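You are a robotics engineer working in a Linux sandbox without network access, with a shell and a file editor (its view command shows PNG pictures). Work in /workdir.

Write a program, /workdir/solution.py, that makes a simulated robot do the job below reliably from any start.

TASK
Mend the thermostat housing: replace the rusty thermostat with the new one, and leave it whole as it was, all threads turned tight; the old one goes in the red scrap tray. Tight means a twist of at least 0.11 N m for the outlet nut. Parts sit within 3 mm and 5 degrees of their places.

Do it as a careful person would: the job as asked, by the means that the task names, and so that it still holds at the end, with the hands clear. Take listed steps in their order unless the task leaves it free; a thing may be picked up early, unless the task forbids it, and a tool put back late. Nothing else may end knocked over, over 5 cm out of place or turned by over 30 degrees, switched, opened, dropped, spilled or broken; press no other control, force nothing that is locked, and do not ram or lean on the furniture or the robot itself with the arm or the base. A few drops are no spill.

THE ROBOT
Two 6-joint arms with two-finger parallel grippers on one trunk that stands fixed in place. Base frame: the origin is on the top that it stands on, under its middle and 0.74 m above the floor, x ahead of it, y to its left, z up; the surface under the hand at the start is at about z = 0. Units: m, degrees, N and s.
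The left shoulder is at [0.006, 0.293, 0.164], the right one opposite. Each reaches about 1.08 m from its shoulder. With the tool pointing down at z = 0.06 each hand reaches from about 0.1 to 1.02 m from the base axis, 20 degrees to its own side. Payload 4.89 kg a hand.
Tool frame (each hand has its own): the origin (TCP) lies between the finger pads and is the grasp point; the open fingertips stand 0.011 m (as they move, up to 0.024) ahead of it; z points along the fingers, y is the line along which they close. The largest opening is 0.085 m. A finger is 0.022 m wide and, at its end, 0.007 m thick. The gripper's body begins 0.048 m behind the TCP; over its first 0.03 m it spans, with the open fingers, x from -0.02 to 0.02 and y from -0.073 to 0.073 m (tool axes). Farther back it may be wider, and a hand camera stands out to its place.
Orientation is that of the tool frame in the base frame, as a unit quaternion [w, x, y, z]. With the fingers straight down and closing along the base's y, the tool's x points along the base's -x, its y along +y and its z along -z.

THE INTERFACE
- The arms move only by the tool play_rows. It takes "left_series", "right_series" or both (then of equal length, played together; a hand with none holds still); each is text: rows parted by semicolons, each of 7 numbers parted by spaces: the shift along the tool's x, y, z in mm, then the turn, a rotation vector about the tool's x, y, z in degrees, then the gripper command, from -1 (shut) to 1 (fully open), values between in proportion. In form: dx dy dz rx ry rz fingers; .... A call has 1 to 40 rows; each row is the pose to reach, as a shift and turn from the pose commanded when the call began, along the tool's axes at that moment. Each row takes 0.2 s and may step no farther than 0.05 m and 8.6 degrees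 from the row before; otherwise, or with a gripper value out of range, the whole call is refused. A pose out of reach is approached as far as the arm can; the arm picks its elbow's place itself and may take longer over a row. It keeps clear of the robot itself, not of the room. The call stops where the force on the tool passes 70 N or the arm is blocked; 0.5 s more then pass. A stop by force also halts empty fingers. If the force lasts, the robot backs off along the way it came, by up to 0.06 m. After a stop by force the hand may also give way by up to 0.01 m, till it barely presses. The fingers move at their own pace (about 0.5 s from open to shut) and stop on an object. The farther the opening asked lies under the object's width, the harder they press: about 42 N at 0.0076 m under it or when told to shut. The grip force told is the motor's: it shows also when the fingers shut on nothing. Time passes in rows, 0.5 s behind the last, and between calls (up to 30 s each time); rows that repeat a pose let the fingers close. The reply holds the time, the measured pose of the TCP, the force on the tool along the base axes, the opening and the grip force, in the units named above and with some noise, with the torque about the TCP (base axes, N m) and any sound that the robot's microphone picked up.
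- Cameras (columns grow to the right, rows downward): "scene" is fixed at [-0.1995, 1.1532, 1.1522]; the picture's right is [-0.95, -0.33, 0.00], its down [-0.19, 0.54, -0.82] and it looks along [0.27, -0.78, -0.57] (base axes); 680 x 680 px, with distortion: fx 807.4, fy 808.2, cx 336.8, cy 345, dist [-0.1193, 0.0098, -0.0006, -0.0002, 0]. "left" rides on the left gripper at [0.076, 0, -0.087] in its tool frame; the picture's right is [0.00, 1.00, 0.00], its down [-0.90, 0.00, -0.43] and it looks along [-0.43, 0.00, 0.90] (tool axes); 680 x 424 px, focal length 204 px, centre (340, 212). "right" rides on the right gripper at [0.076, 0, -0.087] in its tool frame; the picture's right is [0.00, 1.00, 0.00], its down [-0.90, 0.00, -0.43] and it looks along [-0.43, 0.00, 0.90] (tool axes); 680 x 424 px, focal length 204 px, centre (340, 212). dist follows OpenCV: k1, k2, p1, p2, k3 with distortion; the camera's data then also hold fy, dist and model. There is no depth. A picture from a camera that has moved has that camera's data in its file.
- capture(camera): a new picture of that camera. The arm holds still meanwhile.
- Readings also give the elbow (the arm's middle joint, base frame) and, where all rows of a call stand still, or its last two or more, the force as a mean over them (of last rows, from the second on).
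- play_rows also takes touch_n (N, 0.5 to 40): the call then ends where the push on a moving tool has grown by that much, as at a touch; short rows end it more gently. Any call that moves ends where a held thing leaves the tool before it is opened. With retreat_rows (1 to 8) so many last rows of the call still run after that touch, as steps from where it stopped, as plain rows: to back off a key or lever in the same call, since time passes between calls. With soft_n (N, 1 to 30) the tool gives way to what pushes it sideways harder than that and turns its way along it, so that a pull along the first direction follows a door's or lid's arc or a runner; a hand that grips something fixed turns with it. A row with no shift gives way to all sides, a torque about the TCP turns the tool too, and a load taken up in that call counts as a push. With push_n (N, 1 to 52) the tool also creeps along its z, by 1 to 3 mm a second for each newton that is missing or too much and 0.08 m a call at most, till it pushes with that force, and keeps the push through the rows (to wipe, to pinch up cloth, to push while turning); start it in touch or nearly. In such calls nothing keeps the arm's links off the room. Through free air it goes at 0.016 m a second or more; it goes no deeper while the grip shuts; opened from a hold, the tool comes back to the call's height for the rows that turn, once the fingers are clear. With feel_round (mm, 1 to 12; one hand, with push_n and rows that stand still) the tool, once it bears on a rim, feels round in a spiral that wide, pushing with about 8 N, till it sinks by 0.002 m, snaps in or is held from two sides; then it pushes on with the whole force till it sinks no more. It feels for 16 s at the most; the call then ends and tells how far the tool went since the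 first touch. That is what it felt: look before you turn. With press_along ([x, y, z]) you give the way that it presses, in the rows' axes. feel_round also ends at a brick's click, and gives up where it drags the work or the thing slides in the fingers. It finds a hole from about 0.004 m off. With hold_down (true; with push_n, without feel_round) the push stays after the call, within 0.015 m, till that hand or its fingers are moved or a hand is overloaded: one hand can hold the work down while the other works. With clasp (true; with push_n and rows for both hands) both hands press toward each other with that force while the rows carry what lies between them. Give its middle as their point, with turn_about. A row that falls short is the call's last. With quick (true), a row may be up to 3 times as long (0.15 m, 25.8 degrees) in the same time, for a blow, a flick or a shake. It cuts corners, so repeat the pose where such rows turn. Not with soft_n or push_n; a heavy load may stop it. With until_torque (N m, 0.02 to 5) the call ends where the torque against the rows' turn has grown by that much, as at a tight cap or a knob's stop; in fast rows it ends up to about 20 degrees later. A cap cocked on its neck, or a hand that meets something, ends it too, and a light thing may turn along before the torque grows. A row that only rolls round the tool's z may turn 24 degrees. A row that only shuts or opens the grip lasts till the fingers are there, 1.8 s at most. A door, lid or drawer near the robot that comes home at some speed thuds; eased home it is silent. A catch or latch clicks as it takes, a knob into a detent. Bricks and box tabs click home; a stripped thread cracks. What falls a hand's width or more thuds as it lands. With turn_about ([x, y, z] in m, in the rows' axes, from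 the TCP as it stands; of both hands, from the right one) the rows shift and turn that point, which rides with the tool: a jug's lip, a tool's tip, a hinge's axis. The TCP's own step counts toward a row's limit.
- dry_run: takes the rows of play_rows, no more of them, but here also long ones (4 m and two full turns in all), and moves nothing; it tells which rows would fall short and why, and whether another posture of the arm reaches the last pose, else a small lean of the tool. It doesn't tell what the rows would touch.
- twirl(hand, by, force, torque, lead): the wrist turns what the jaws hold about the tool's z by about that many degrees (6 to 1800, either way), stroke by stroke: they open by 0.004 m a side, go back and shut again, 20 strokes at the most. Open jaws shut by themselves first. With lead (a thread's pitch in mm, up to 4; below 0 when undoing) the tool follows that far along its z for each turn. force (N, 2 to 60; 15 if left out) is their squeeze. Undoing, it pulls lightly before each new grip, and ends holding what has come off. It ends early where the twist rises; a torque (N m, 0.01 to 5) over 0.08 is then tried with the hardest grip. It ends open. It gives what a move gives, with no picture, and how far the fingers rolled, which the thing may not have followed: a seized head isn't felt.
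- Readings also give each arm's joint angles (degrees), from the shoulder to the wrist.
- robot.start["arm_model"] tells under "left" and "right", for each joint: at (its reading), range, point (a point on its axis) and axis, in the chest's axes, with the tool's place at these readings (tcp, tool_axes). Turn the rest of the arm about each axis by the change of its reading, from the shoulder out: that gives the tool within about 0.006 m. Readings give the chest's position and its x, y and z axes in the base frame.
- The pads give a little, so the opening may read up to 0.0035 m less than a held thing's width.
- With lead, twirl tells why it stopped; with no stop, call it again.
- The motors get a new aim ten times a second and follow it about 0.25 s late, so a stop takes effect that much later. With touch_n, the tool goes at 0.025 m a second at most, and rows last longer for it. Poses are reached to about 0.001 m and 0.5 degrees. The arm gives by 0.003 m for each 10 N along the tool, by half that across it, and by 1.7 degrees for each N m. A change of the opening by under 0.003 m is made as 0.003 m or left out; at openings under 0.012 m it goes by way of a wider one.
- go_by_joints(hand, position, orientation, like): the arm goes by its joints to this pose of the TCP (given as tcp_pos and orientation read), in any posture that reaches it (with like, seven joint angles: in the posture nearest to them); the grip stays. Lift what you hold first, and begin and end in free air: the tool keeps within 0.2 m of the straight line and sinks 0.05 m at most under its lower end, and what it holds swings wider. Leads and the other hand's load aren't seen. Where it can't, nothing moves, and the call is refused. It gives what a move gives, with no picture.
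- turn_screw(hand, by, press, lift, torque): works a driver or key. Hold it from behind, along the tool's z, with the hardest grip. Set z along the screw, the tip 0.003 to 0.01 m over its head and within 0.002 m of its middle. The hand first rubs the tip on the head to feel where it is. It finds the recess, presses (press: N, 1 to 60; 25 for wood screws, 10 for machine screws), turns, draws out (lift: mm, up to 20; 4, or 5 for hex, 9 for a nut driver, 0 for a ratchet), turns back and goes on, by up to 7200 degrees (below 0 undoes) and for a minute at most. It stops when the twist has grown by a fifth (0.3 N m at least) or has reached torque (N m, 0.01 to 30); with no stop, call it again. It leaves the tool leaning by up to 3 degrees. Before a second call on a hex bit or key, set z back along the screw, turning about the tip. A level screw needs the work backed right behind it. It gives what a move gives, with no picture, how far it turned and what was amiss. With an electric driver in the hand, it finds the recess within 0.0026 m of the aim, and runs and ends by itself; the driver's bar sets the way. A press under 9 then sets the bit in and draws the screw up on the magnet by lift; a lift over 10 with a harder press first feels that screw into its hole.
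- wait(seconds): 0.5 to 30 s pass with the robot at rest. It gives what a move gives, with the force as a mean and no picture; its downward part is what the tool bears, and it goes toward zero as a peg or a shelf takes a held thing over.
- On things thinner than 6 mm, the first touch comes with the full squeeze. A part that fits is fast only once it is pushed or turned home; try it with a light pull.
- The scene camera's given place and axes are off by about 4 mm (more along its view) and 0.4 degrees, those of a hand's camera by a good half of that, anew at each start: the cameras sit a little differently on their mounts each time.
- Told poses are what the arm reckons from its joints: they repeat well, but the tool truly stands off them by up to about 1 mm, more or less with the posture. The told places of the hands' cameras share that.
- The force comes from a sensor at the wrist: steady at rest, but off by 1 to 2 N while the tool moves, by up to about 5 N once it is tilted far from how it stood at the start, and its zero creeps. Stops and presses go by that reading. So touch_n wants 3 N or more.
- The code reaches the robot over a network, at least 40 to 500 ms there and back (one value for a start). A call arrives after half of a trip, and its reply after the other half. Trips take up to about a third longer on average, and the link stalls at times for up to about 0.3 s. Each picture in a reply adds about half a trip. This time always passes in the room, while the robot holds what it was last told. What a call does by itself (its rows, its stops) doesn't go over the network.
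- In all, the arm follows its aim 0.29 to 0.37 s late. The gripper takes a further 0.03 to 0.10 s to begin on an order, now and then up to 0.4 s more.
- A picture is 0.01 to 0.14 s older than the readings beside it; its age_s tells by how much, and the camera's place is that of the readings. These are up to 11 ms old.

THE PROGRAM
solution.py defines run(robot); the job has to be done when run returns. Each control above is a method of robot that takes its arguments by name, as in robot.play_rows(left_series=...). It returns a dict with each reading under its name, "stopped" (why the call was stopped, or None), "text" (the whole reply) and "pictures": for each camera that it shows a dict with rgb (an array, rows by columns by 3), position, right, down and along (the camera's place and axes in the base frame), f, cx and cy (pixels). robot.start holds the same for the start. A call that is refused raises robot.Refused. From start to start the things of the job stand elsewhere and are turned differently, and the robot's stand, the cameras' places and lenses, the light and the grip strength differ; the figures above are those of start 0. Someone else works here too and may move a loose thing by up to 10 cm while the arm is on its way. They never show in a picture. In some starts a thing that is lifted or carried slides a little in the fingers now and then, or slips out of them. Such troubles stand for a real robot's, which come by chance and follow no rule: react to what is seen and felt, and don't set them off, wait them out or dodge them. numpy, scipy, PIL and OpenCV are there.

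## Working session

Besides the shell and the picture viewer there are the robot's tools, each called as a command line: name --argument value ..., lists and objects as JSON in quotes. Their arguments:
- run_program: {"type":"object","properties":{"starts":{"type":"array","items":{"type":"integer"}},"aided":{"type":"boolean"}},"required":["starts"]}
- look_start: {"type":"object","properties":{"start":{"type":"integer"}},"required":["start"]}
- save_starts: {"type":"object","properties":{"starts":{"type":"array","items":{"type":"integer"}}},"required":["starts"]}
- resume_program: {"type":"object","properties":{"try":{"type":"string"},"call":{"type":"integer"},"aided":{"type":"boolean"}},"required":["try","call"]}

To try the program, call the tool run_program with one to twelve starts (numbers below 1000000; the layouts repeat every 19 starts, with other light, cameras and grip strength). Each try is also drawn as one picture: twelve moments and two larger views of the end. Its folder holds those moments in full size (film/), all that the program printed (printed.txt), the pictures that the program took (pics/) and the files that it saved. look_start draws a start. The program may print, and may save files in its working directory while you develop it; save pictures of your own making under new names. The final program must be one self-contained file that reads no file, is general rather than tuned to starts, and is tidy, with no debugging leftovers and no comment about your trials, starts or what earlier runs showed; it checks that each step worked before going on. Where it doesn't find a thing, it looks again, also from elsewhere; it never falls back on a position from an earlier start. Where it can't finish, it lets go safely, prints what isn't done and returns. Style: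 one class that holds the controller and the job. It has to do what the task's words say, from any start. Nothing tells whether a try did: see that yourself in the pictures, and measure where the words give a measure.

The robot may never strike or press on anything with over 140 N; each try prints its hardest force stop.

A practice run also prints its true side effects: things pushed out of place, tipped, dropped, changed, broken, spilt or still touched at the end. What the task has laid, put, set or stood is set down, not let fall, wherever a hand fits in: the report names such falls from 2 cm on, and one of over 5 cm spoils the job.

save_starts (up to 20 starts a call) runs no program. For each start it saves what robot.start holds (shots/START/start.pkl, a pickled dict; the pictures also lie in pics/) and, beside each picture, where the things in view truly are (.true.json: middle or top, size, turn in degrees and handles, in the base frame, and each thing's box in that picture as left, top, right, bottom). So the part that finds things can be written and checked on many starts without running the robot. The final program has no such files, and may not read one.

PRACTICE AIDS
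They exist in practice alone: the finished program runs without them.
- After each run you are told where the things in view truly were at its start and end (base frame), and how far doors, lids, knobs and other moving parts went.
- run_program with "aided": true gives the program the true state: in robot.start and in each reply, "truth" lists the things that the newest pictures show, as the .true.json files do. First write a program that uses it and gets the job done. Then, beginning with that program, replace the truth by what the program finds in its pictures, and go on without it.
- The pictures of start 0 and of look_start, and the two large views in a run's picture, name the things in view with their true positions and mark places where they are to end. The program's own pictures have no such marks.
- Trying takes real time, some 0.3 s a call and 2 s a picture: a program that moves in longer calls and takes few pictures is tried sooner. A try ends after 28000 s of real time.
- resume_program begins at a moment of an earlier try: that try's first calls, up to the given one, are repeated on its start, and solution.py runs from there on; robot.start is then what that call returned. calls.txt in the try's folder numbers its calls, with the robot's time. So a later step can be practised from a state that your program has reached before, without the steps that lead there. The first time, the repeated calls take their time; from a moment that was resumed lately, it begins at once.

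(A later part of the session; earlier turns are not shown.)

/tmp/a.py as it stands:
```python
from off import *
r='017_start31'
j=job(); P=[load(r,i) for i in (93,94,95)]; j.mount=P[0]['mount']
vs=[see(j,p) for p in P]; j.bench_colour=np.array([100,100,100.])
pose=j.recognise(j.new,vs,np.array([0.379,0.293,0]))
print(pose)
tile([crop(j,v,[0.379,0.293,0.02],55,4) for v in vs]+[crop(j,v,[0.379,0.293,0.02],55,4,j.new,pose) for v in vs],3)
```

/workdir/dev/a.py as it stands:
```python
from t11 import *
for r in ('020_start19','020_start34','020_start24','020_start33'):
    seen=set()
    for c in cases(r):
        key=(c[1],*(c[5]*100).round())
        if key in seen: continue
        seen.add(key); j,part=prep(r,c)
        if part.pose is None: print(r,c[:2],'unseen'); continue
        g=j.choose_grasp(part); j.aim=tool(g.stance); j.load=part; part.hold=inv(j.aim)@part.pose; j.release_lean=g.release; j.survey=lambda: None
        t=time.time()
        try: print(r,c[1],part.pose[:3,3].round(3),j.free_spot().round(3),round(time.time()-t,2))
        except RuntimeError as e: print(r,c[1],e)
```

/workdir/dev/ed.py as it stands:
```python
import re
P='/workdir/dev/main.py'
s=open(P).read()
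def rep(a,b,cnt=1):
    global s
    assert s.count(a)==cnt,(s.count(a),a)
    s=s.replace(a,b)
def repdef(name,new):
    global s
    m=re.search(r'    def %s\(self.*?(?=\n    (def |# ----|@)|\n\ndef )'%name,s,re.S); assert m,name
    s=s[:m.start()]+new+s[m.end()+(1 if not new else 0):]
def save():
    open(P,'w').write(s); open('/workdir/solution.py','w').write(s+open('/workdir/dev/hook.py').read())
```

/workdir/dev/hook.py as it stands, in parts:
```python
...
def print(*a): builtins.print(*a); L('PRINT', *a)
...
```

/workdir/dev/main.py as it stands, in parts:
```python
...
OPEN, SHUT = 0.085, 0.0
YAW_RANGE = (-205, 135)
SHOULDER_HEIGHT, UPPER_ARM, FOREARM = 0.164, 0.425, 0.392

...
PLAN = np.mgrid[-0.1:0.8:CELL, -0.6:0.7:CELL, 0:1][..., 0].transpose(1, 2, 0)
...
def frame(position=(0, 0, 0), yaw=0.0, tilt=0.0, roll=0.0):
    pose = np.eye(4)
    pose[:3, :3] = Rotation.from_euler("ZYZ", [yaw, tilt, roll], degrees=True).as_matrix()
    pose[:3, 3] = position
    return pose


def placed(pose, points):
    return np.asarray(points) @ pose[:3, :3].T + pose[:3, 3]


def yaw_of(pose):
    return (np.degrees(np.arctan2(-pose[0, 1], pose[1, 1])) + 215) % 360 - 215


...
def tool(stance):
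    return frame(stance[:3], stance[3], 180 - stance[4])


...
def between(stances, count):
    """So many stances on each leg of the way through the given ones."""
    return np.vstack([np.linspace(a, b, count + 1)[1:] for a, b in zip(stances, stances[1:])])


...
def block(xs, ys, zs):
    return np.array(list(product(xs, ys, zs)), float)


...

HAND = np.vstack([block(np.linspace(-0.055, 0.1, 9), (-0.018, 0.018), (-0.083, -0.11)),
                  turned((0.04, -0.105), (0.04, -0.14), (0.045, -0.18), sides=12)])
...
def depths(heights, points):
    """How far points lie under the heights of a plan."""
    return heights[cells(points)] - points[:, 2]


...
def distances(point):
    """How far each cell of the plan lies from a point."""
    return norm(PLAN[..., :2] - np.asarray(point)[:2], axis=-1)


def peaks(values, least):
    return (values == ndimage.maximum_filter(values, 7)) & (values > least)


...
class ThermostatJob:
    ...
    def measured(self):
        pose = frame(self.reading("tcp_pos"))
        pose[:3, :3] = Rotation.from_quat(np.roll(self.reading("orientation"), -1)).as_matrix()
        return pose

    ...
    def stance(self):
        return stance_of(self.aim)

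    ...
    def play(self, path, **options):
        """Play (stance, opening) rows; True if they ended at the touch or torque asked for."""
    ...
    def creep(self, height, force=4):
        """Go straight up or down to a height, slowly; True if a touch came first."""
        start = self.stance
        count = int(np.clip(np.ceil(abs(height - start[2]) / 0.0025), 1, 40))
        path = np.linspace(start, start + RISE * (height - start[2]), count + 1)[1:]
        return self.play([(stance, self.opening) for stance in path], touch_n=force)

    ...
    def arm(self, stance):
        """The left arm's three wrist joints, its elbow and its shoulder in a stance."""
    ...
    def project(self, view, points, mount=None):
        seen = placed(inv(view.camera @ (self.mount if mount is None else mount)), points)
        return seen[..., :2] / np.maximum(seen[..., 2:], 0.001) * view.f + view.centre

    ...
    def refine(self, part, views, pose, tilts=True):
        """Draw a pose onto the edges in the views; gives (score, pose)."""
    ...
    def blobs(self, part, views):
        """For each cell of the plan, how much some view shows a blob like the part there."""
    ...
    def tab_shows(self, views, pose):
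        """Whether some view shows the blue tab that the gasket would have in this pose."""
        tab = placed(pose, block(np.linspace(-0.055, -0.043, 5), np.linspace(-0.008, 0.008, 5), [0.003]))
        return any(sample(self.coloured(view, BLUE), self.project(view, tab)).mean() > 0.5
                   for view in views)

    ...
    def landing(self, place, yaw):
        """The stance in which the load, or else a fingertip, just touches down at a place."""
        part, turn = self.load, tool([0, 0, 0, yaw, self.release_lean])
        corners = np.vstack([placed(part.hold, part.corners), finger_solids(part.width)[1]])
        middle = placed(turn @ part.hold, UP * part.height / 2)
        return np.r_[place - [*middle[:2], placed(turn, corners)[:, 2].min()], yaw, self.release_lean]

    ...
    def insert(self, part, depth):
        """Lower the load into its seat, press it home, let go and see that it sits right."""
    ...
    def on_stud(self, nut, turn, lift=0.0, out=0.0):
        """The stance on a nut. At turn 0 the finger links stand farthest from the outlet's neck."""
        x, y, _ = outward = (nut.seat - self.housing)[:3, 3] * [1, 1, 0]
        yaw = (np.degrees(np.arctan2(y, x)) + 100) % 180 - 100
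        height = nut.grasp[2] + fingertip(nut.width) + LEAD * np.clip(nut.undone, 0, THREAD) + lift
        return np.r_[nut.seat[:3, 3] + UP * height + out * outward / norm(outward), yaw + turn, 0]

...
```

```bash
cd /workdir; cat dev/lg.sh; grep -n -B14 -A40 PRINT runs/022_start41/log.txt | cut -c1-210 | head -150
```

```text
#!/bin/bash
# compact log: run, from-pattern
awk -v pat="$2" 'BEGIN{on=(pat=="")} $0~pat{on=1} on{ if($1=="shot"){s=$0} else if($0~/recognise/){sub(/^ +/,"",s); print NR": "$0" || "s} else if($0~/PRINT|INJECT|> attempt|choose_grasp|END/) print NR": "$0}' runs/$1/log.txt | sed -E 's/ +/ /g; s/\(view[,view]*\) //; s/thermostat/th/g' | cut -c1-190
560-     refine left nut (view,view,view) <[0.1554 0.0868 0.012 ] y15.0 t180.0> False = (0.4303,<[0.1562 0.0877 0.0098] y29.7 t180.0>)
561-     recognise left nut (view,view,view) [0.156 0.088 0.   ] = <[ 0.1563  0.0879 -0.0001] y29.8 t0.0>
562-   > pick_up left nut t 969.8
563-    choose_grasp left nut = [-30.   0.] pen0.00 w0.013 rel0
564-    > fly [  0.1563   0.0879   0.0439 -30.2458   0.    ] 0.0230 t 969.8
565-     . 977.5 22 [0.1562 0.0879 0.0585] [-30.3   0.1] F [0.1, -0.1, 0.8] Mz 0.0 w 0.0232 0.1 
566-     . 978.9 2 [0.1564 0.0878 0.044 ] [-30.3   0.1] F [-0.1, -0.2, 0.8] Mz -0.02 w 0.0232 0.1 
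567-    . 981.2 7 [0.1564 0.0878 0.0283] [-30.3   0.1] F [-0.3, -0.1, 1.2] Mz -0.01 w 0.0232 0.0 touch_n 
568-    . 982.8 2 [0.1563 0.0878 0.0283] [-30.3   0.1] F [0.0, -0.2, 1.3] Mz -0.02 w 0.0133 29.5 
569-    . 984.5 4 [0.1561 0.0878 0.0379] [-30.3   0.1] F [-0.1, -0.1, 0.2] Mz -0.04 w 0.0133 29.8 touch_n 
570-  > start_thread left nut t 984.5
571-   > fly [  0.247    0.0407   0.13   -65.4224   0.    ] 0.0000 t 984.5
572-    . 987.2 7 [0.1562 0.0877 0.1262] [-30.3   0.1] F [-0.1, 0.1, 0.7] Mz -0.06 w 0.0133 29.8 
573-    . 988.6 8 [0.1828 0.0746 0.1265] [-40.2  -0.1] F [-0.2, 0.4, 1.3] Mz -0.03 w 0.0 22.4 STOP heard: thud stopped in row 3 (left hand): the held thing left the tool; the commanded pose is now the measured 
574:  PRINT Trouble: the left nut slipped out of the fingers
575-  > free_hand t 988.6
576-   . 991.7 2 [0.1829 0.0745 0.1265] [-40.1  -0. ] F [-0.2, 0.1, 1.3] Mz -0.02 w 0.008 0.2 
577-  > survey t 991.7
578-   > fly [  0.45   0.32   0.35   0.   -25.5 ] 0.0850 t 991.7
579-    . 996.2 16 [0.4491 0.3199 0.3509] [ -0.1 -25.4] F [0.3, 0.6, 1.2] Mz 0.02 w 0.0851 0.0 
580-   shot 86 outlet nut [0.365, 0.216, 0.006] -90.0 0
581-   > fly [  0.69   0.12   0.38 -90.     0.  ] 0.0850 t 996.2
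582-    . 1001.7 19 [0.6905 0.1209 0.3798] [-89.7  -0.1] F [-0.2, 0.3, 0.3] Mz -0.04 w 0.0851 0.0 
583-   shot 87 leaflet [0.826, 0.05, 0.133] 90.0 0
584-   > fly [  0.59   0.06   0.36   0.   -25.5 ] 0.0850 t 1001.7
585-    . 1007.2 19 [0.5901 0.0603 0.36  ] [  0.2 -25.4] F [0.8, 0.9, 1.2] Mz 0.04 w 0.0851 0.2 
586-   shot 88 leaflet [0.487, -0.096, 0.133] -90.0 0
587-   > fly [  0.43  -0.18   0.35   0.   -25.5 ] 0.0850 t 1007.2
588-    . 1011.3 11 [ 0.4303 -0.1795  0.3509] [  0.1 -25.4] F [0.3, 0.9, 1.3] Mz 0.05 w 0.0851 0.1 
589-   shot 89 leaflet [0.487, -0.096, 0.133] -90.0 0
590-  > fetch left nut t 1011.3
591-   > locate left nut t 1011.3
592-    > inspect left nut [0.1826 0.0747 0.    ] t 1011.3
593-     > fly [ 0.1826  0.0747  0.0646 50.      0.    ] 0.0850 t 1011.3
594-      . 1016.4 14 [0.1828 0.0755 0.2416] [49.9 -0.1] F [0.3, -0.6, 1.1] Mz -0.02 w 0.0851 0.0 
595-      . 1018.7 7 [0.1827 0.0759 0.0653] [49.9 -0.1] F [0.0, -0.1, 0.7] Mz -0.02 w 0.0851 0.0 
596-     shot 90 outlet nut [0.071, 0.149, 0.006] -116.0 0
597-     > fly [  0.1826   0.0747   0.0612 -45.       0.    ] 0.0850 t 1018.7
598-      . 1024.6 19 [0.1826 0.0742 0.0646] [-44.8  -0. ] F [-0.1, 0.3, 1.2] Mz -0.01 w 0.0851 0.0 
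599-      . 1026.0 2 [0.1825 0.0743 0.0603] [-44.8  -0. ] F [0.3, 0.2, 1.0] Mz -0.02 w 0.0851 0.2 
600-     shot 91 outlet nut [0.071, 0.149, 0.006] -116.0 0
601-     > fly [   0.1826    0.0747    0.0646 -140.        0.    ] 0.0850 t 1026.0
602-      . 1028.4 2 [0.1822 0.0741 0.0646] [-44.8  -0. ] F [0.4, 0.3, 1.0] Mz -0.03 w 0.0851 0.0 
603-      . 1033.1 19 [0.1826 0.0743 0.0643] [-140.1   -0. ] F [0.1, -0.1, 0.8] Mz -0.03 w 0.0851 0.1 
604-      . 1034.5 2 [0.1826 0.0743 0.0643] [-140.1   -0. ] F [0.0, 0.1, 0.6] Mz -0.03 w 0.0851 0.0 
605-     shot 92 outlet nut [0.071, 0.149, 0.006] -116.0 0
606-     refine left nut (view,view,view) <[0.1729 0.0673 0.    ] y0.0 t0.0> False = (0.0300,<[ 0.1726  0.0676 -0.    ] y0.3 t0.0>)
607-     refine left nut (view,view,view) <[0.1729 0.0673 0.    ] y45.0 t0.0> False = (0.0302,<[ 0.1725  0.0677 -0.0001] y45.2 t0.0>)
608-     refine left nut (view,view,view) <[0.1729 0.0662 0.    ] y15.0 t0.0> False = (0.0258,<[ 0.1729  0.0674 -0.0001] y15.1 t0.0>)
609-     recognise left nut (view,view,view) [0.1826 0.0747 0.    ] = None
610-    > survey t 1034.5
611-     > fly [  0.45   0.32   0.35   0.   -25.5 ] 0.0850 t 1034.5
612-      . 1036.8 2 [0.1826 0.0747 0.0745] [-140.1   -0. ] F [0.0, 0.0, 0.7] Mz -0.02 w 0.0851 0.1 
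613-      . 1043.4 28 [0.4501 0.3198 0.3504] [  0.1 -25.4] F [0.3, 0.6, 0.8] Mz 0.04 w 0.0851 0.1 
614-     shot 93 outlet nut [0.365, 0.216, 0.006] -90.0 0
--
643-     refine left nut (view,view,view) <[0.0703 0.1485 0.012 ] y15.0 t180.0> False = (0.4959,<[0.0707 0.1487 0.0094] y28.2 t180.0>)
644-     refine left nut (view,view,view) <[0.0703 0.1485 0.012 ] y45.0 t180.0> False = (0.5030,<[0.071  0.1489 0.0095] y35.4 t180.0>)
645-     refine left nut (view,view,view) <[0.0703 0.1485 0.012 ] y30.0 t180.0> False = (0.4939,<[0.0708 0.1489 0.0094] y31.0 t180.0>)
646-     recognise left nut (view,view,view) [0.076 0.148 0.   ] = <[ 0.0705  0.1495 -0.    ] y35.4 t0.0>
647-   > pick_up left nut t 1080.0
648-    choose_grasp left nut = [-25.   0.] pen0.00 w0.013 rel0
649-    > fly [  0.0705   0.1495   0.0439 -24.5758   0.    ] 0.0230 t 1080.0
650-     . 1087.8 23 [0.0706 0.1494 0.0433] [-24.6  -0. ] F [0.2, 0.1, 1.4] Mz -0.02 w 0.0232 0.0 
651-    . 1090.1 7 [0.0702 0.1496 0.0282] [-24.7  -0.1] F [-0.3, 0.5, 0.5] Mz -0.04 w 0.0232 0.0 touch_n 
652-    . 1091.7 2 [0.0702 0.1496 0.0282] [-24.7  -0. ] F [-0.2, 0.3, 0.8] Mz -0.04 w 0.0133 29.5 
653-    . 1093.6 5 [0.0702 0.1495 0.0379] [-24.7  -0.1] F [0.1, 0.2, 0.5] Mz -0.03 w 0.0133 29.4 touch_n 
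654-  > start_thread left nut t 1093.6
655-   > fly [  0.247    0.0407   0.13   -65.4224   0.    ] 0.0000 t 1093.6
656-    . 1096.0 7 [0.07   0.1498 0.1261] [-24.6  -0. ] F [-0.1, 0.6, 0.4] Mz -0.04 w 0.0 23.1 STOP heard: thud stopped in row 7 (left hand): the held thing left the tool; the commanded pose is now the measured
657:  PRINT Trouble: the left nut slipped out of the fingers
658-  > free_hand t 1096.0
659-   . 1099.3 2 [0.07   0.1498 0.1261] [-24.7  -0.1] F [-0.1, 0.4, 0.6] Mz -0.04 w 0.008 0.1 
660-  > survey t 1099.3
661-   > fly [  0.45   0.32   0.35   0.   -25.5 ] 0.0850 t 1099.3
662-    . 1104.0 17 [0.4503 0.3194 0.35  ] [ -0.2 -25.5] F [0.4, 0.8, 0.8] Mz 0.05 w 0.0851 0.2 
663-   shot 100 outlet nut [0.365, 0.216, 0.006] -90.0 0
664-   > fly [  0.69   0.12   0.38 -90.     0.  ] 0.0850 t 1104.0
665-    . 1109.5 19 [0.6901 0.1199 0.3795] [-89.7  -0.1] F [0.3, 0.1, 1.0] Mz -0.04 w 0.0851 0.1 
666-   shot 101 leaflet [0.826, 0.05, 0.133] 90.0 0
667-   > fly [  0.59   0.06   0.36   0.   -25.5 ] 0.0850 t 1109.5
668-    . 1115.0 19 [0.5904 0.06   0.3601] [ -0.2 -25.5] F [0.7, 0.7, 1.2] Mz 0.04 w 0.0851 0.1 
669-   shot 102 leaflet [0.487, -0.096, 0.133] -90.0 0
670-   > fly [  0.43  -0.18   0.35   0.   -25.5 ] 0.0850 t 1115.0
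671-    . 1119.0 11 [ 0.4298 -0.1801  0.3497] [ -0.2 -25.5] F [0.5, 1.3, 1.1] Mz 0.08 w 0.0851 0.1 
672-   shot 103 leaflet [0.487, -0.096, 0.133] -90.0 0
673-  > fetch left nut t 1119.0
674-   > locate left nut t 1119.0
675-    > inspect left nut [0.0704 0.1496 0.    ] t 1119.0
676-     > fly [ 0.0704  0.1496  0.129  50.      0.    ] 0.0850 t 1119.0
677-      . 1125.0 18 [0.0695 0.1499 0.2424] [50.2  0.2] F [0.0, -0.2, 0.7] Mz -0.03 w 0.0851 0.0 
678-      . 1126.9 5 [0.0702 0.1493 0.1288] [50.2  0.2] F [0.3, 0.1, 0.7] Mz -0.03 w 0.0847 0.0 
679-     shot 104 outlet nut [0.152, 0.03, 0.008] -57.0 101
680-     > fly [  0.0704   0.1496   0.0612 -45.       0.    ] 0.0850 t 1126.9
681-      . 1132.8 19 [0.0705 0.1497 0.1297] [-44.9   0.1] F [0.4, 0.1, 0.8] Mz -0.03 w 0.0851 0.0 
682-      . 1134.6 4 [0.07   0.1498 0.0617] [-44.9  -0. ] F [-0.1, 0.3, 0.8] Mz -0.03 w 0.0847 0.0 
683-     shot 105 outlet nut [0.152, 0.03, 0.008] -57.0 101
684-     > fly [   0.0704    0.1496    0.0612 -140.        0.    ] 0.0850 t 1134.6
685-      . 1140.4 19 [0.0699 0.1498 0.0612] [-140.1    0.5] F [0.0, 0.5, 1.1] Mz -0.03 w 0.0851 0.2 
686-     shot 106 outlet nut [0.152, 0.03, 0.008] -57.0 101
687-     refine left nut (view,view,view) <[0.0732 0.1604 0.    ] y30.0 t0.0> False = (0.0253,<[0.0728 0.1607 0.0001] y29.9 t0.0>)
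688-     refine left nut (view,view,view) <[0.0596 0.1422 0.    ] y0.0 t0.0> False = (0.0203,<[0.0599 0.1419 0.0001] y0.3 t0.0>)
689-     refine left nut (view,view,view) <[0.0732 0.1604 0.    ] y15.0 t0.0> False = (0.0170,<[0.0728 0.1608 0.    ] y16.2 t0.0>)
690-     recognise left nut (view,view,view) [0.0704 0.1496 0.    ] = None
691-    > survey t 1140.4
692-     > fly [  0.45   0.32   0.35   0.   -25.5 ] 0.0850 t 1140.4
693-      . 1142.9 2 [0.0698 0.1501 0.0742] [-140.1    0.4] F [0.1, -0.1, 0.5] Mz -0.04 w 0.0851 0.0 
694-      . 1149.4 28 [0.4499 0.3194 0.3504] [ -0.  -25.3] F [0.2, 0.8, 1.3] Mz 0.03 w 0.0851 0.1 
695-     shot 107 outlet nut [0.365, 0.216, 0.006] -90.0 0
696-     > fly [  0.69   0.12   0.38 -90.     0.  ] 0.0850 t 1149.4
697-      . 1155.0 19 [0.6899 0.1189 0.3799] [-90.    0.1] F [-0.1, -0.1, 0.4] Mz -0.02 w 0.0847 0.1 
--
1122-   . 1953.6 2 [ 0.2555 -0.0832  0.1077] [26.   0.1] F [-0.4, -0.5, 1.1] Mz -0.02 w 0.0232 0.0 
1123-   . 1955.4 4 [ 0.2555 -0.0832  0.1077] [26.   0.1] F [-0.3, -0.3, 0.8] Mz -0.02 w 0.0232 0.1 
1124-   . 1959.0 13 [ 0.2563 -0.0833  0.1084] [86.   0.2] F [0.2, -0.4, 1.0] Mz 0.0 w 0.0232 0.0 
1125-   . 1960.5 2 [ 0.2556 -0.0831  0.1085] [86.1  0.2] F [-2.8, -0.5, 1.6] Mz 0.03 w 0.0133 29.2 
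1126-   grip_flats right nut -40.0000 -20 = 20.0000
1127-   . 1962.3 4 [ 0.2555 -0.083   0.1084] [81.4 -0.2] F [-1.4, 0.1, 3.4] Mz 0.19 w 0.0133 29.7 
1128-   . 1964.1 4 [ 0.2555 -0.0831  0.1084] [78.6 -0.1] F [-1.6, 0.4, 4.5] Mz 0.23 w 0.0137 29.8 
1129-  . 1965.7 2 [ 0.2554 -0.0833  0.1076] [78.6 -0.1] F [-0.3, -0.3, 1.1] Mz 0.0 w 0.0228 0.0 
1130-  . 1968.4 9 [ 0.2554 -0.0838  0.1299] [78.6 -0.3] F [-0.2, -0.4, 0.9] Mz 0.01 w 0.0228 0.1 touch_n 
1131-  . 1970.1 4 [ 0.2473 -0.1023  0.1299] [66.  -0.2] F [-0.3, -0.2, 1.0] Mz 0.03 w 0.0228 0.1 
1132- > free_hand t 1970.1
1133-  . 1973.4 2 [ 0.2474 -0.1022  0.13  ] [65.6 -0.2] F [-0.4, -0.3, 1.2] Mz 0.01 w 0.0308 0.1 
1134-  . 1977.8 17 [ 0.2471 -0.1015  0.1699] [65.6 -0.2] F [-0.6, 0.0, 0.8] Mz -0.01 w 0.0308 0.0 touch_n 
1135- . 1980.0 6 [ 0.2472 -0.1013  0.2998] [65.6 -0.2] F [0.0, 0.1, 0.9] Mz -0.01 w 0.0308 0.1 
1136: PRINT The job is done.
1137- . 1984.0 15 [ 0.3091 -0.0308  0.3001] [  0.1 -25. ] F [0.5, 0.1, 1.7] Mz 0.0 w 0.0308 0.0 
1138- shot 135 water outlet [0.296, -0.03, 0.109] -90.0 0
1139- END new thermostat [0.0005 0.0004 0.063 ] -90.0 0
1140- END outlet gasket [0.0055 0.0004 0.077 ] -90.0 0
1141- END water outlet [0.0165 0.0004 0.109 ] -90.0 0
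1142- END outlet nut [0.0565 0.0004 0.086 ] -14.0 0
1143- END outlet nut [-0.0235  0.0534  0.086 ] 44.0 0
1144- END outlet nut [-0.0235 -0.0526  0.086 ] -6.0 0
1145- END rusty thermostat [-0.0455 -0.2506  0.03  ] -90.0 0
1146- END {'name': 'red scrap tray', 'top': [0.234, -0.282, 0.004], 'size': [0.13, 0.09], 'yaw': -82.0}
1147- END leaflet [ 0.2075 -0.0656  0.133 ] -90.0 0
1148- END thermostat stand [-0.0495  0.2504  0.017 ] -90.0 0
1149- END red scrap tray [-0.0455 -0.2516  0.014 ] -82.0 0
```

View /workdir/runs/022_start41/film.png

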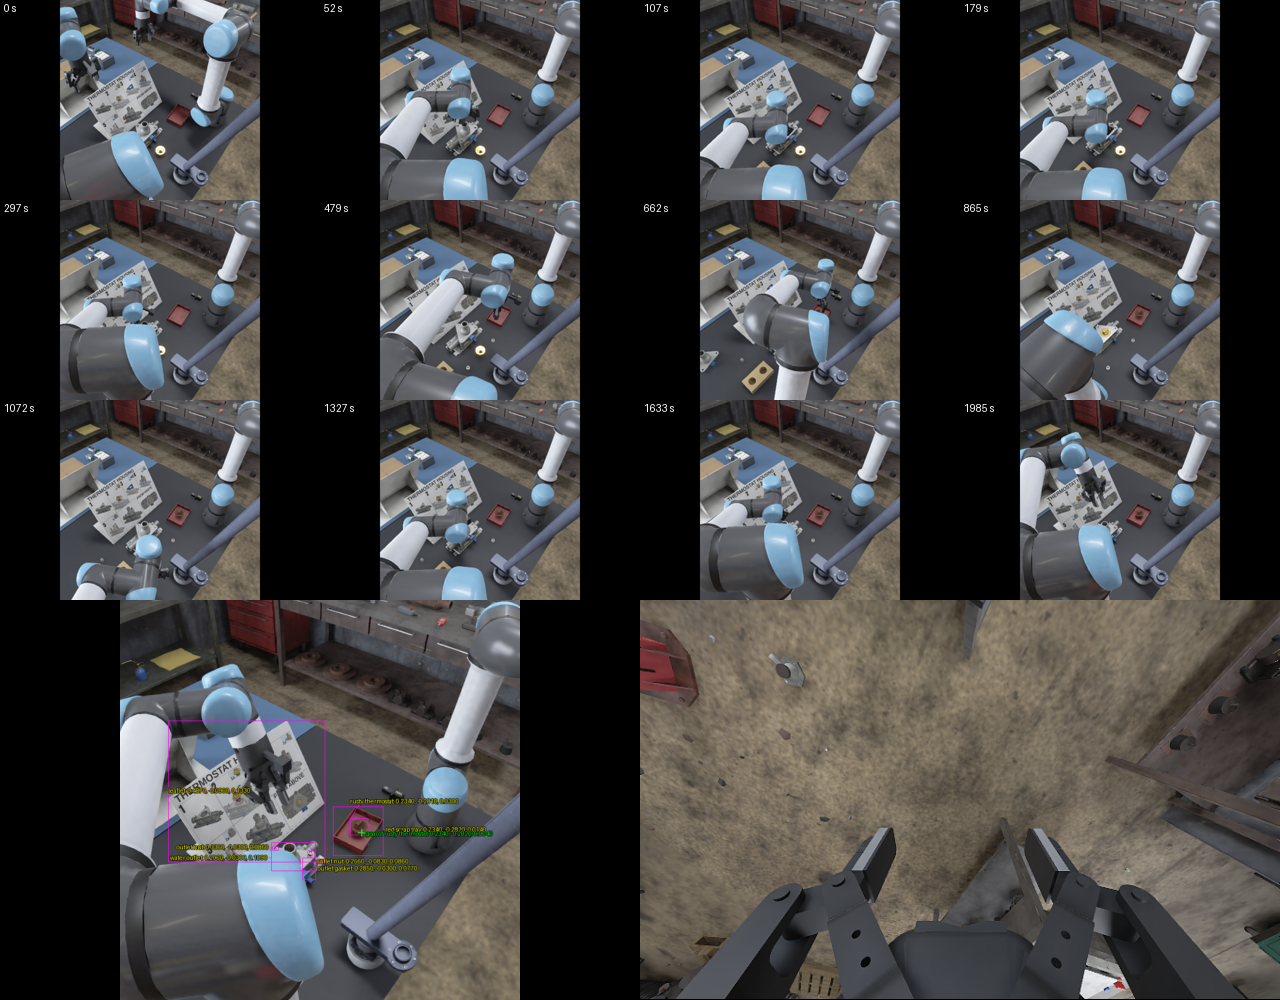

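```bash
cd /workdir/dev; awk 'length>100{print FILENAME":"NR": "$0}' main.py; python -m pyflakes main.py 2>&1 | head; python - <<'EOF'
import ast,re
s=open('main.py').read(); t=ast.parse(s)
names=[n.name for n in ast.walk(t) if isinstance(n,ast.FunctionDef)]
names+=[x.id for n in t.body if isinstance(n,ast.Assign) for x in ast.walk(n.targets[0]) if isinstance(x,ast.Name)]
print([n for n in names if len(re.findall(r'\b'+n+r'\b',s))<2])
EOF
grep -n -A12 "> tighten" ../runs/020_start33/log.txt | grep -c . ; awk '/> tighten/{on=1;print} on&&/Mz/{l3=l2;l2=l1;l1=$0} on&&/touch_n/{on=0} on&&/Mz/{ if ($0~/Mz 0\.(1|2|3)/) print}' ../runs/020_start33/log.txt | cut -c1-160
```

```text
main.py:343:         path = [(stance, self.opening) for stance in between([self.stance, *route], 40 // len(route))]
main.py:517:         gaps = np.hstack([((self.project(view, placed(pose, points), mount) - pixels) * across).sum(1)
main.py:539:             blobs = PLAN[peaks(self.blobs(part, views), 0.08 * len(views)) & (distances(guess) < 0.04)]
main.py:678:             if pose is not None and (part is not self.gasket or self.tab_shows(self.close_views, pose)):
main.py:705:         poses = [self.refine(self.outlet, [view], seen, False)[1] for view, seen in zip(views, poses)]
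main.py:720:         tab = placed(pose, block(np.linspace(-0.055, -0.043, 5), np.linspace(-0.008, 0.008, 5), [0.003]))
main.py:782:             cost = (grasp.penalty - 0.2 * grasp.usual + touching.any(1) @ (0.6, 0.4, 0.05) + 0.3 * touching.mean()
main.py:785:                     + sum(0.4 * np.cos(np.radians(grasp.stance[3] - yaw)) ** 8 for yaw in part.failed))
main.py:813:             yaw = yaw_of(part.pose) - (yaw_of(self.measured()) if part is self.outlet else stance[3])
main.py:824:         return np.r_[place - [*middle[:2], placed(turn, corners)[:, 2].min()], yaw, self.release_lean]
main.py:950:         if self.creep(self.on_stud(nut, 0)[2], 5) and self.stance[2] > self.on_stud(nut, 0, 0.003)[2]:
main.py:979:         self.play([(start - [0, 0, 0, turn, 0], SHUT) for turn in (*range(8, 60, 8), 60, 60)], push_n=5)
python3.13: No module named pyflakes
['__init__']
41
  > tighten left nut t 2339.2
   . 2393.7 4 [0.3058 0.1223 0.1079] [-85.9   0.1] F [-1.9, 0.7, 1.3] Mz 0.11 w 0.0132 34.1 
   . 2395.3 4 [0.3058 0.1223 0.1079] [-88.1   0.1] F [-2.8, 0.5, 3.0] Mz 0.14 w 0.0132 33.7 
   . 2397.0 4 [0.3058 0.1224 0.1079] [-90.3   0.1] F [-0.7, -0.8, 0.3] Mz 0.14 w 0.0132 33.7 
   . 2398.6 4 [0.3058 0.1224 0.1079] [-93.1   0.1] F [-0.3, -0.5, 1.0] Mz 0.18 w 0.0132 34.0 
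   . 2400.2 4 [0.3059 0.1224 0.1079] [-95.3   0.1] F [-0.5, -0.4, 1.0] Mz 0.2 w 0.0132 33.2 
   . 2401.8 4 [0.3059 0.1224 0.1079] [-97.7   0.1] F [-0.9, -0.4, 1.0] Mz 0.27 w 0.0135 33.6 
  > tighten far nut t 2553.0
   . 2606.7 4 [0.3853 0.0696 0.1079] [-20.    0.1] F [-1.5, 0.5, 2.4] Mz 0.15 w 0.0132 34.4 
   . 2608.3 4 [0.3853 0.0696 0.1079] [-22.5   0.1] F [-1.0, -0.4, 1.5] Mz 0.16 w 0.0132 34.0 
   . 2610.1 4 [0.3854 0.0697 0.1079] [-24.7   0.1] F [-2.0, 0.2, 2.5] Mz 0.19 w 0.0132 33.8 
   . 2611.7 4 [0.3854 0.0697 0.1078] [-27.    0.2] F [-1.9, -0.5, 1.5] Mz 0.17 w 0.0132 34.2 
   . 2613.3 4 [0.3854 0.0697 0.1078] [-29.5   0.1] F [-2.0, -0.1, 1.5] Mz 0.22 w 0.0132 33.6 
   . 2615.0 4 [0.3854 0.0696 0.1078] [-32.2   0.2] F [-1.7, -0.1, 2.0] Mz 0.22 w 0.0135 33.7 
   . 2616.7 4 [0.3855 0.0696 0.1078] [-34.4   0.2] F [-1.1, -0.5, 0.9] Mz 0.24 w 0.0135 34.0 
  > tighten right nut t 2891.8
   . 2976.7 4 [0.3058 0.0166 0.1082] [43.4 -0.4] F [-0.3, -1.4, 0.5] Mz 0.1 w 0.0132 33.5 
   . 2978.3 4 [0.3057 0.0166 0.1082] [40.7 -0.3] F [1.8, -2.0, 1.2] Mz 0.17 w 0.0132 34.1 
   . 2979.9 4 [0.3057 0.0166 0.1082] [38.4 -0.3] F [-1.8, -0.1, 2.5] Mz 0.24 w 0.0132 33.7 
```

```bash
cd /workdir; for r in runs/0*; do if grep -q "The job is done" $r/printed.txt 2>/dev/null; then echo $r $(grep "END outlet nut" $r/log.txt | sed -E 's/.*\] //' | awk '{printf "%d ", ($1+360)%60}'); fi; done; for r in 022_start38 022_start41; do awk '/> tighten/{on=1;print} on&&/touch_n/{on=0} on&&/Mz/{ if ($0~/Mz 0\.(0[6-9]|1|2|3)/) print}' runs/$r/log.txt | cut -c1-160; done
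```

```text
runs/014_start19
runs/014_start32
runs/015_start21 52 48 55
runs/015_start23 45 41 52
runs/015_start25 44 44 50
runs/015_start26 48 43 51
runs/015_start27 44 39 52
runs/015_start28 45 41 51
runs/015_start32 50 45 55
runs/015_start37 44 43 50
runs/020_start22 49 44 51
runs/020_start24 52 46 58
runs/020_start30 53 48 56
runs/020_start33 3 57 11
runs/020_start36 52 45 53
runs/022_start38 47 43 50
runs/022_start41 46 44 54
  > tighten left nut t 1002.5
   . 1055.1 4 [0.3062 0.024  0.1083] [-90.3   0.1] F [3.4, 0.9, 0.9] Mz 0.07 w 0.0128 37.2 
   . 1056.7 4 [0.3063 0.024  0.1083] [-95.2   0.2] F [4.2, 1.4, 1.4] Mz 0.1 w 0.0133 37.0 
   . 1058.3 4 [0.3062 0.024  0.1083] [-97.7  -0. ] F [4.0, 1.1, 1.5] Mz 0.09 w 0.0133 36.8 
   . 1059.9 4 [0.3062 0.024  0.1083] [-100.2   -0.1] F [3.1, 1.3, 1.7] Mz 0.13 w 0.0133 36.8 
   . 1061.5 4 [0.3063 0.024  0.1083] [-102.6    0.1] F [3.3, 1.3, 1.4] Mz 0.13 w 0.0133 36.5 
   . 1063.1 4 [0.3063 0.0239 0.1083] [-105.   -0.] F [2.8, 1.3, 2.6] Mz 0.15 w 0.0133 36.6 
   . 1070.8 2 [0.306  0.0239 0.1082] [-45.  -0.] F [2.5, 1.5, 1.3] Mz 0.07 w 0.0133 36.7 
   . 1072.4 4 [0.306  0.024  0.1082] [-50.1  -0. ] F [1.3, 0.2, 1.6] Mz 0.25 w 0.0133 37.2 
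  > tighten far nut t 1227.4
   . 1281.9 4 [ 0.3861 -0.0292  0.1082] [-29.5  -0.1] F [0.5, 0.0, 1.3] Mz 0.06 w 0.0128 37.4 
   . 1283.5 4 [ 0.3861 -0.0292  0.1081] [-34.6  -0.1] F [-0.3, -0.6, 1.6] Mz 0.11 w 0.0133 36.8 
   . 1285.1 4 [ 0.3861 -0.0291  0.1081] [-36.8  -0.1] F [0.8, -0.5, 1.2] Mz 0.08 w 0.0133 36.6 
   . 1286.7 4 [ 0.3861 -0.0291  0.1081] [-39.4  -0.1] F [0.5, 0.0, 1.0] Mz 0.14 w 0.0133 36.8 
   . 1296.1 4 [ 0.3861 -0.0295  0.1081] [15.9 -0.1] F [1.8, -4.1, 1.9] Mz 0.19 w 0.0133 36.4 
   . 1297.7 4 [ 0.3862 -0.0294  0.1081] [13.4 -0.1] F [1.1, -2.8, 1.8] Mz 0.25 w 0.0133 37.2 
  > tighten right nut t 1451.0
   . 1506.6 4 [ 0.3064 -0.0824  0.1082] [31.1 -0.1] F [0.1, -0.7, 0.9] Mz 0.09 w 0.0133 36.6 
   . 1508.2 4 [ 0.3064 -0.0824  0.1082] [28.7 -0.1] F [0.1, -0.7, 1.6] Mz 0.08 w 0.0133 36.9 
   . 1509.8 4 [ 0.3064 -0.0823  0.1082] [26.3 -0.1] F [0.6, -0.1, 2.2] Mz 0.14 w 0.0133 36.7 
   . 1517.6 2 [ 0.3066 -0.0823  0.1079] [85.9  0.2] F [1.2, -0.7, 1.6] Mz 0.06 w 0.0133 36.6 
   . 1519.2 4 [ 0.3066 -0.0823  0.1079] [81.6  0.2] F [1.1, -0.8, 0.9] Mz 0.2 w 0.0133 36.3 
   . 1520.8 4 [ 0.3066 -0.0822  0.1079] [78.8  0. ] F [0.0, 0.3, 1.3] Mz 0.21 w 0.0133 37.0 
   . 1522.4 4 [ 0.3066 -0.0822  0.1079] [76.5 -0. ] F [0.6, -0.3, 1.1] Mz 0.27 w 0.0136 37.4 
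  > tighten left nut t 1395.9
   . 1459.1 4 [0.2557 0.0228 0.1081] [-95.4   0.1] F [2.3, 2.5, 1.4] Mz 0.07 w 0.0133 30.0 
   . 1462.6 4 [0.2557 0.0227 0.1081] [-100.3    0.1] F [2.4, 2.7, 2.3] Mz 0.12 w 0.0133 29.6 
   . 1464.4 4 [0.2557 0.0226 0.1081] [-102.8   -0.1] F [1.8, 2.3, 0.7] Mz 0.14 w 0.0133 30.0 
   . 1466.1 4 [0.2557 0.0226 0.1081] [-104.9   -0.1] F [-0.7, 0.5, 2.0] Mz 0.15 w 0.0133 29.9 
   . 1474.5 2 [0.2558 0.0227 0.1086] [-45.4  -0.1] F [0.2, -0.3, 0.9] Mz 0.16 w 0.0133 29.5 
   . 1476.3 4 [0.2558 0.0228 0.1085] [-49.9  -0.2] F [2.7, 2.5, 1.0] Mz 0.22 w 0.0137 29.8 
  > tighten far nut t 1635.6
   . 1698.9 4 [ 0.3354 -0.03    0.1089] [-32.    0.1] F [0.0, -0.3, 0.9] Mz 0.06 w 0.0133 29.5 
   . 1702.4 4 [ 0.3354 -0.03    0.1089] [-37.1   0. ] F [-0.3, -0.1, 1.1] Mz 0.07 w 0.0133 29.6 
   . 1704.2 4 [ 0.3354 -0.03    0.1089] [-39.5   0.1] F [0.2, -0.3, 0.9] Mz 0.09 w 0.0133 29.6 
   . 1714.3 4 [ 0.3352 -0.0303  0.1083] [15.5  0.1] F [-0.2, -0.2, 0.8] Mz 0.15 w 0.0133 30.4 
   . 1716.1 4 [ 0.3352 -0.0303  0.1083] [13.2  0.1] F [-0.3, -0.2, 0.9] Mz 0.2 w 0.0133 29.9 
   . 1717.8 4 [ 0.3353 -0.0303  0.1083] [10.6 -0. ] F [0.0, -0.7, 0.6] Mz 0.14 w 0.0137 29.8 
   . 1719.6 4 [ 0.3352 -0.0303  0.1083] [ 8.3 -0. ] F [-0.2, -0.4, 0.7] Mz 0.16 w 0.0141 29.8 
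  > tighten right nut t 1885.6
   . 1945.2 4 [ 0.2556 -0.0833  0.1077] [35.9  0.1] F [0.0, -0.2, 0.5] Mz 0.06 w 0.0129 29.4 
   . 1946.9 4 [ 0.2556 -0.0832  0.1077] [33.4  0.1] F [-0.5, -0.2, 0.9] Mz 0.06 w 0.0133 29.6 
   . 1948.7 4 [ 0.2556 -0.0832  0.1077] [31.   0.1] F [-0.3, -0.3, 0.8] Mz 0.08 w 0.0133 29.6 
   . 1950.4 4 [ 0.2556 -0.0832  0.1077] [28.7  0.1] F [0.0, -0.8, 1.3] Mz 0.09 w 0.0133 29.4 
   . 1952.1 4 [ 0.2556 -0.0832  0.1077] [26.   0.1] F [-0.1, -0.9, 0.8] Mz 0.11 w 0.0133 30.1 
   . 1962.3 4 [ 0.2555 -0.083   0.1084] [81.4 -0.2] F [-1.4, 0.1, 3.4] Mz 0.19 w 0.0133 29.7 
   . 1964.1 4 [ 0.2555 -0.0831  0.1084] [78.6 -0.1] F [-1.6, 0.4, 4.5] Mz 0.23 w 0.0137 29.8 
```

```bash
cd /workdir/dev; cat > e.py <<'EOF'
import sys; sys.path.insert(0,'/workdir/dev')
from ed import *
rep('''        path = [(stance, self.opening) for stance in between([self.stance, *route], 40 // len(route))]
        return (all(norm(np.subtract(*self.arm(stance)[[2, 4]])) < 0.807 for stance, _ in path)
                and "every row is in reach" in self.robot.dry_run(**self.series(path))["text"])
''','''        stances = between([self.stance, *route], 40 // len(route))
        series = self.series((stance, self.opening) for stance in stances)
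        return (all(norm(np.subtract(*self.arm(stance)[[2, 4]])) < STRETCH for stance in stances)
                and "every row is in reach" in self.robot.dry_run(**series)["text"])
''')
rep('SHOULDER_HEIGHT, UPPER_ARM, FOREARM = 0.164, 0.425, 0.392','SHOULDER_HEIGHT, UPPER_ARM, FOREARM, STRETCH = 0.164, 0.425, 0.392, 0.807')
rep('''        gaps = np.hstack([((self.project(view, placed(pose, points), mount) - pixels) * across).sum(1)
                          for view, (points, pixels, across) in zip(views, matches)])
''','''        gaps = np.vstack([(self.project(view, placed(pose, points), mount) - pixels) * across
                          for view, (points, pixels, across) in zip(views, matches)]).sum(1)
''')
rep('''            blobs = PLAN[peaks(self.blobs(part, views), 0.08 * len(views)) & (distances(guess) < 0.04)]
            for blob in sorted(blobs, key=lambda blob: norm(blob - guess))[:1]:
''','''            near = peaks(self.blobs(part, views), 0.08 * len(views)) & (distances(guess) < 0.04)
            for blob in sorted(PLAN[near], key=lambda blob: norm(blob - guess))[:1]:
''')
rep('''            if pose is not None and (part is not self.gasket or self.tab_shows(self.close_views, pose)):
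''','''            if pose is not None and (part is not self.gasket
                                     or self.tab_shows(self.close_views, pose)):
''')
rep('''        poses = [self.refine(self.outlet, [view], seen, False)[1] for view, seen in zip(views, poses)]
''','''        poses = [self.refine(self.outlet, [view], seen, False)[1]
                 for view, seen in zip(views, poses)]
''')
rep('''        tab = placed(pose, block(np.linspace(-0.055, -0.043, 5), np.linspace(-0.008, 0.008, 5), [0.003]))
''','''        span = np.linspace(-1, 1, 5)
        tab = placed(pose, block(0.006 * span - 0.049, 0.008 * span, [0.003]))
''')
rep('''            cost = (grasp.penalty - 0.2 * grasp.usual + touching.any(1) @ (0.6, 0.4, 0.05) + 0.3 * touching.mean()
                    + sum(20 * max(0, depths(relief, body).max() + 0.004) for relief in reliefs)
                    + abs(grasp.stance[3] + 30) / 1e4
                    + sum(0.4 * np.cos(np.radians(grasp.stance[3] - yaw)) ** 8 for yaw in part.failed))
''','''            cost = (grasp.penalty - 0.2 * grasp.usual + abs(grasp.stance[3] + 30) / 1e4
                    + touching.any(1) @ (0.6, 0.4, 0.05) + 0.3 * touching.mean()
                    + sum(20 * max(0, depths(relief, body).max() + 0.004) for relief in reliefs)
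                    + 0.4 * sum(np.cos(np.radians(np.array(part.failed) - grasp.stance[3])) ** 8))
''')
rep('''            yaw = yaw_of(part.pose) - (yaw_of(self.measured()) if part is self.outlet else stance[3])
            part.hold = frame(point, tilt=180, roll=yaw) @ frame(-np.array(part.grasp))
''','''            yaw = yaw_of(self.measured()) if part is self.outlet else stance[3]
            part.hold = frame(point, 0, 180, yaw_of(part.pose) - yaw) @ inv(frame(part.grasp))
''')
rep('''        part, turn = self.load, tool([0, 0, 0, yaw, self.release_lean])
''','''        part, lean = self.load, self.release_lean
        turn = tool([0, 0, 0, yaw, lean])
''')
rep('''placed(turn, corners)[:, 2].min()], yaw, self.release_lean]''','''placed(turn, corners)[:, 2].min()], yaw, lean]''')
rep('''        if self.creep(self.on_stud(nut, 0)[2], 5) and self.stance[2] > self.on_stud(nut, 0, 0.003)[2]:
''','''        height = self.on_stud(nut, 0)[2]
        if self.creep(height, 5) and self.stance[2] > height + 0.003:
''')
rep('''        start = self.stance
        self.play([(start - [0, 0, 0, turn, 0], SHUT) for turn in (*range(8, 60, 8), 60, 60)], push_n=5)
''','''        turns = *range(8, 60, 8), 60, 60
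        self.play([(self.stance - [0, 0, 0, turn, 0], SHUT) for turn in turns], push_n=5)
''')
rep('''HAND = np.vstack(''','''# The camera and the gripper's body in the tool frame, and the lower side of a link of the arm.
HAND = np.vstack(''')
save()
EOF
python e.py; awk 'length>100{print FILENAME":"NR": "$0}' main.py; timeout 100 python a.py | head -5; cd ..; du -sh runs; df -h . | tail -1; rm -rf runs/01[0-3]_* runs/021_*
```

```text
020_start19 outlet [ 0.476  0.328 -0.   ] [  0.172  -0.264   0.063 -30.      0.   ] 0.03
020_start34 outlet [ 0.425  0.409 -0.   ] [  0.604   0.36    0.063 -30.      0.   ] 0.02
020_start24 rusty thermostat [0.33  0.069 0.037] [  0.22    0.152   0.063 -60.      0.   ] 0.01
020_start24 new thermostat [0.199 0.055 0.   ] [  0.156  -0.024   0.063 -60.      0.   ] 0.01
020_start24 new thermostat [ 0.14  -0.013  0.009] [   0.162    0.123    0.039 -150.      45.   ] 0.01
4.9G	runs
/dev/vda        252G  6.3G   75G   8% /
```

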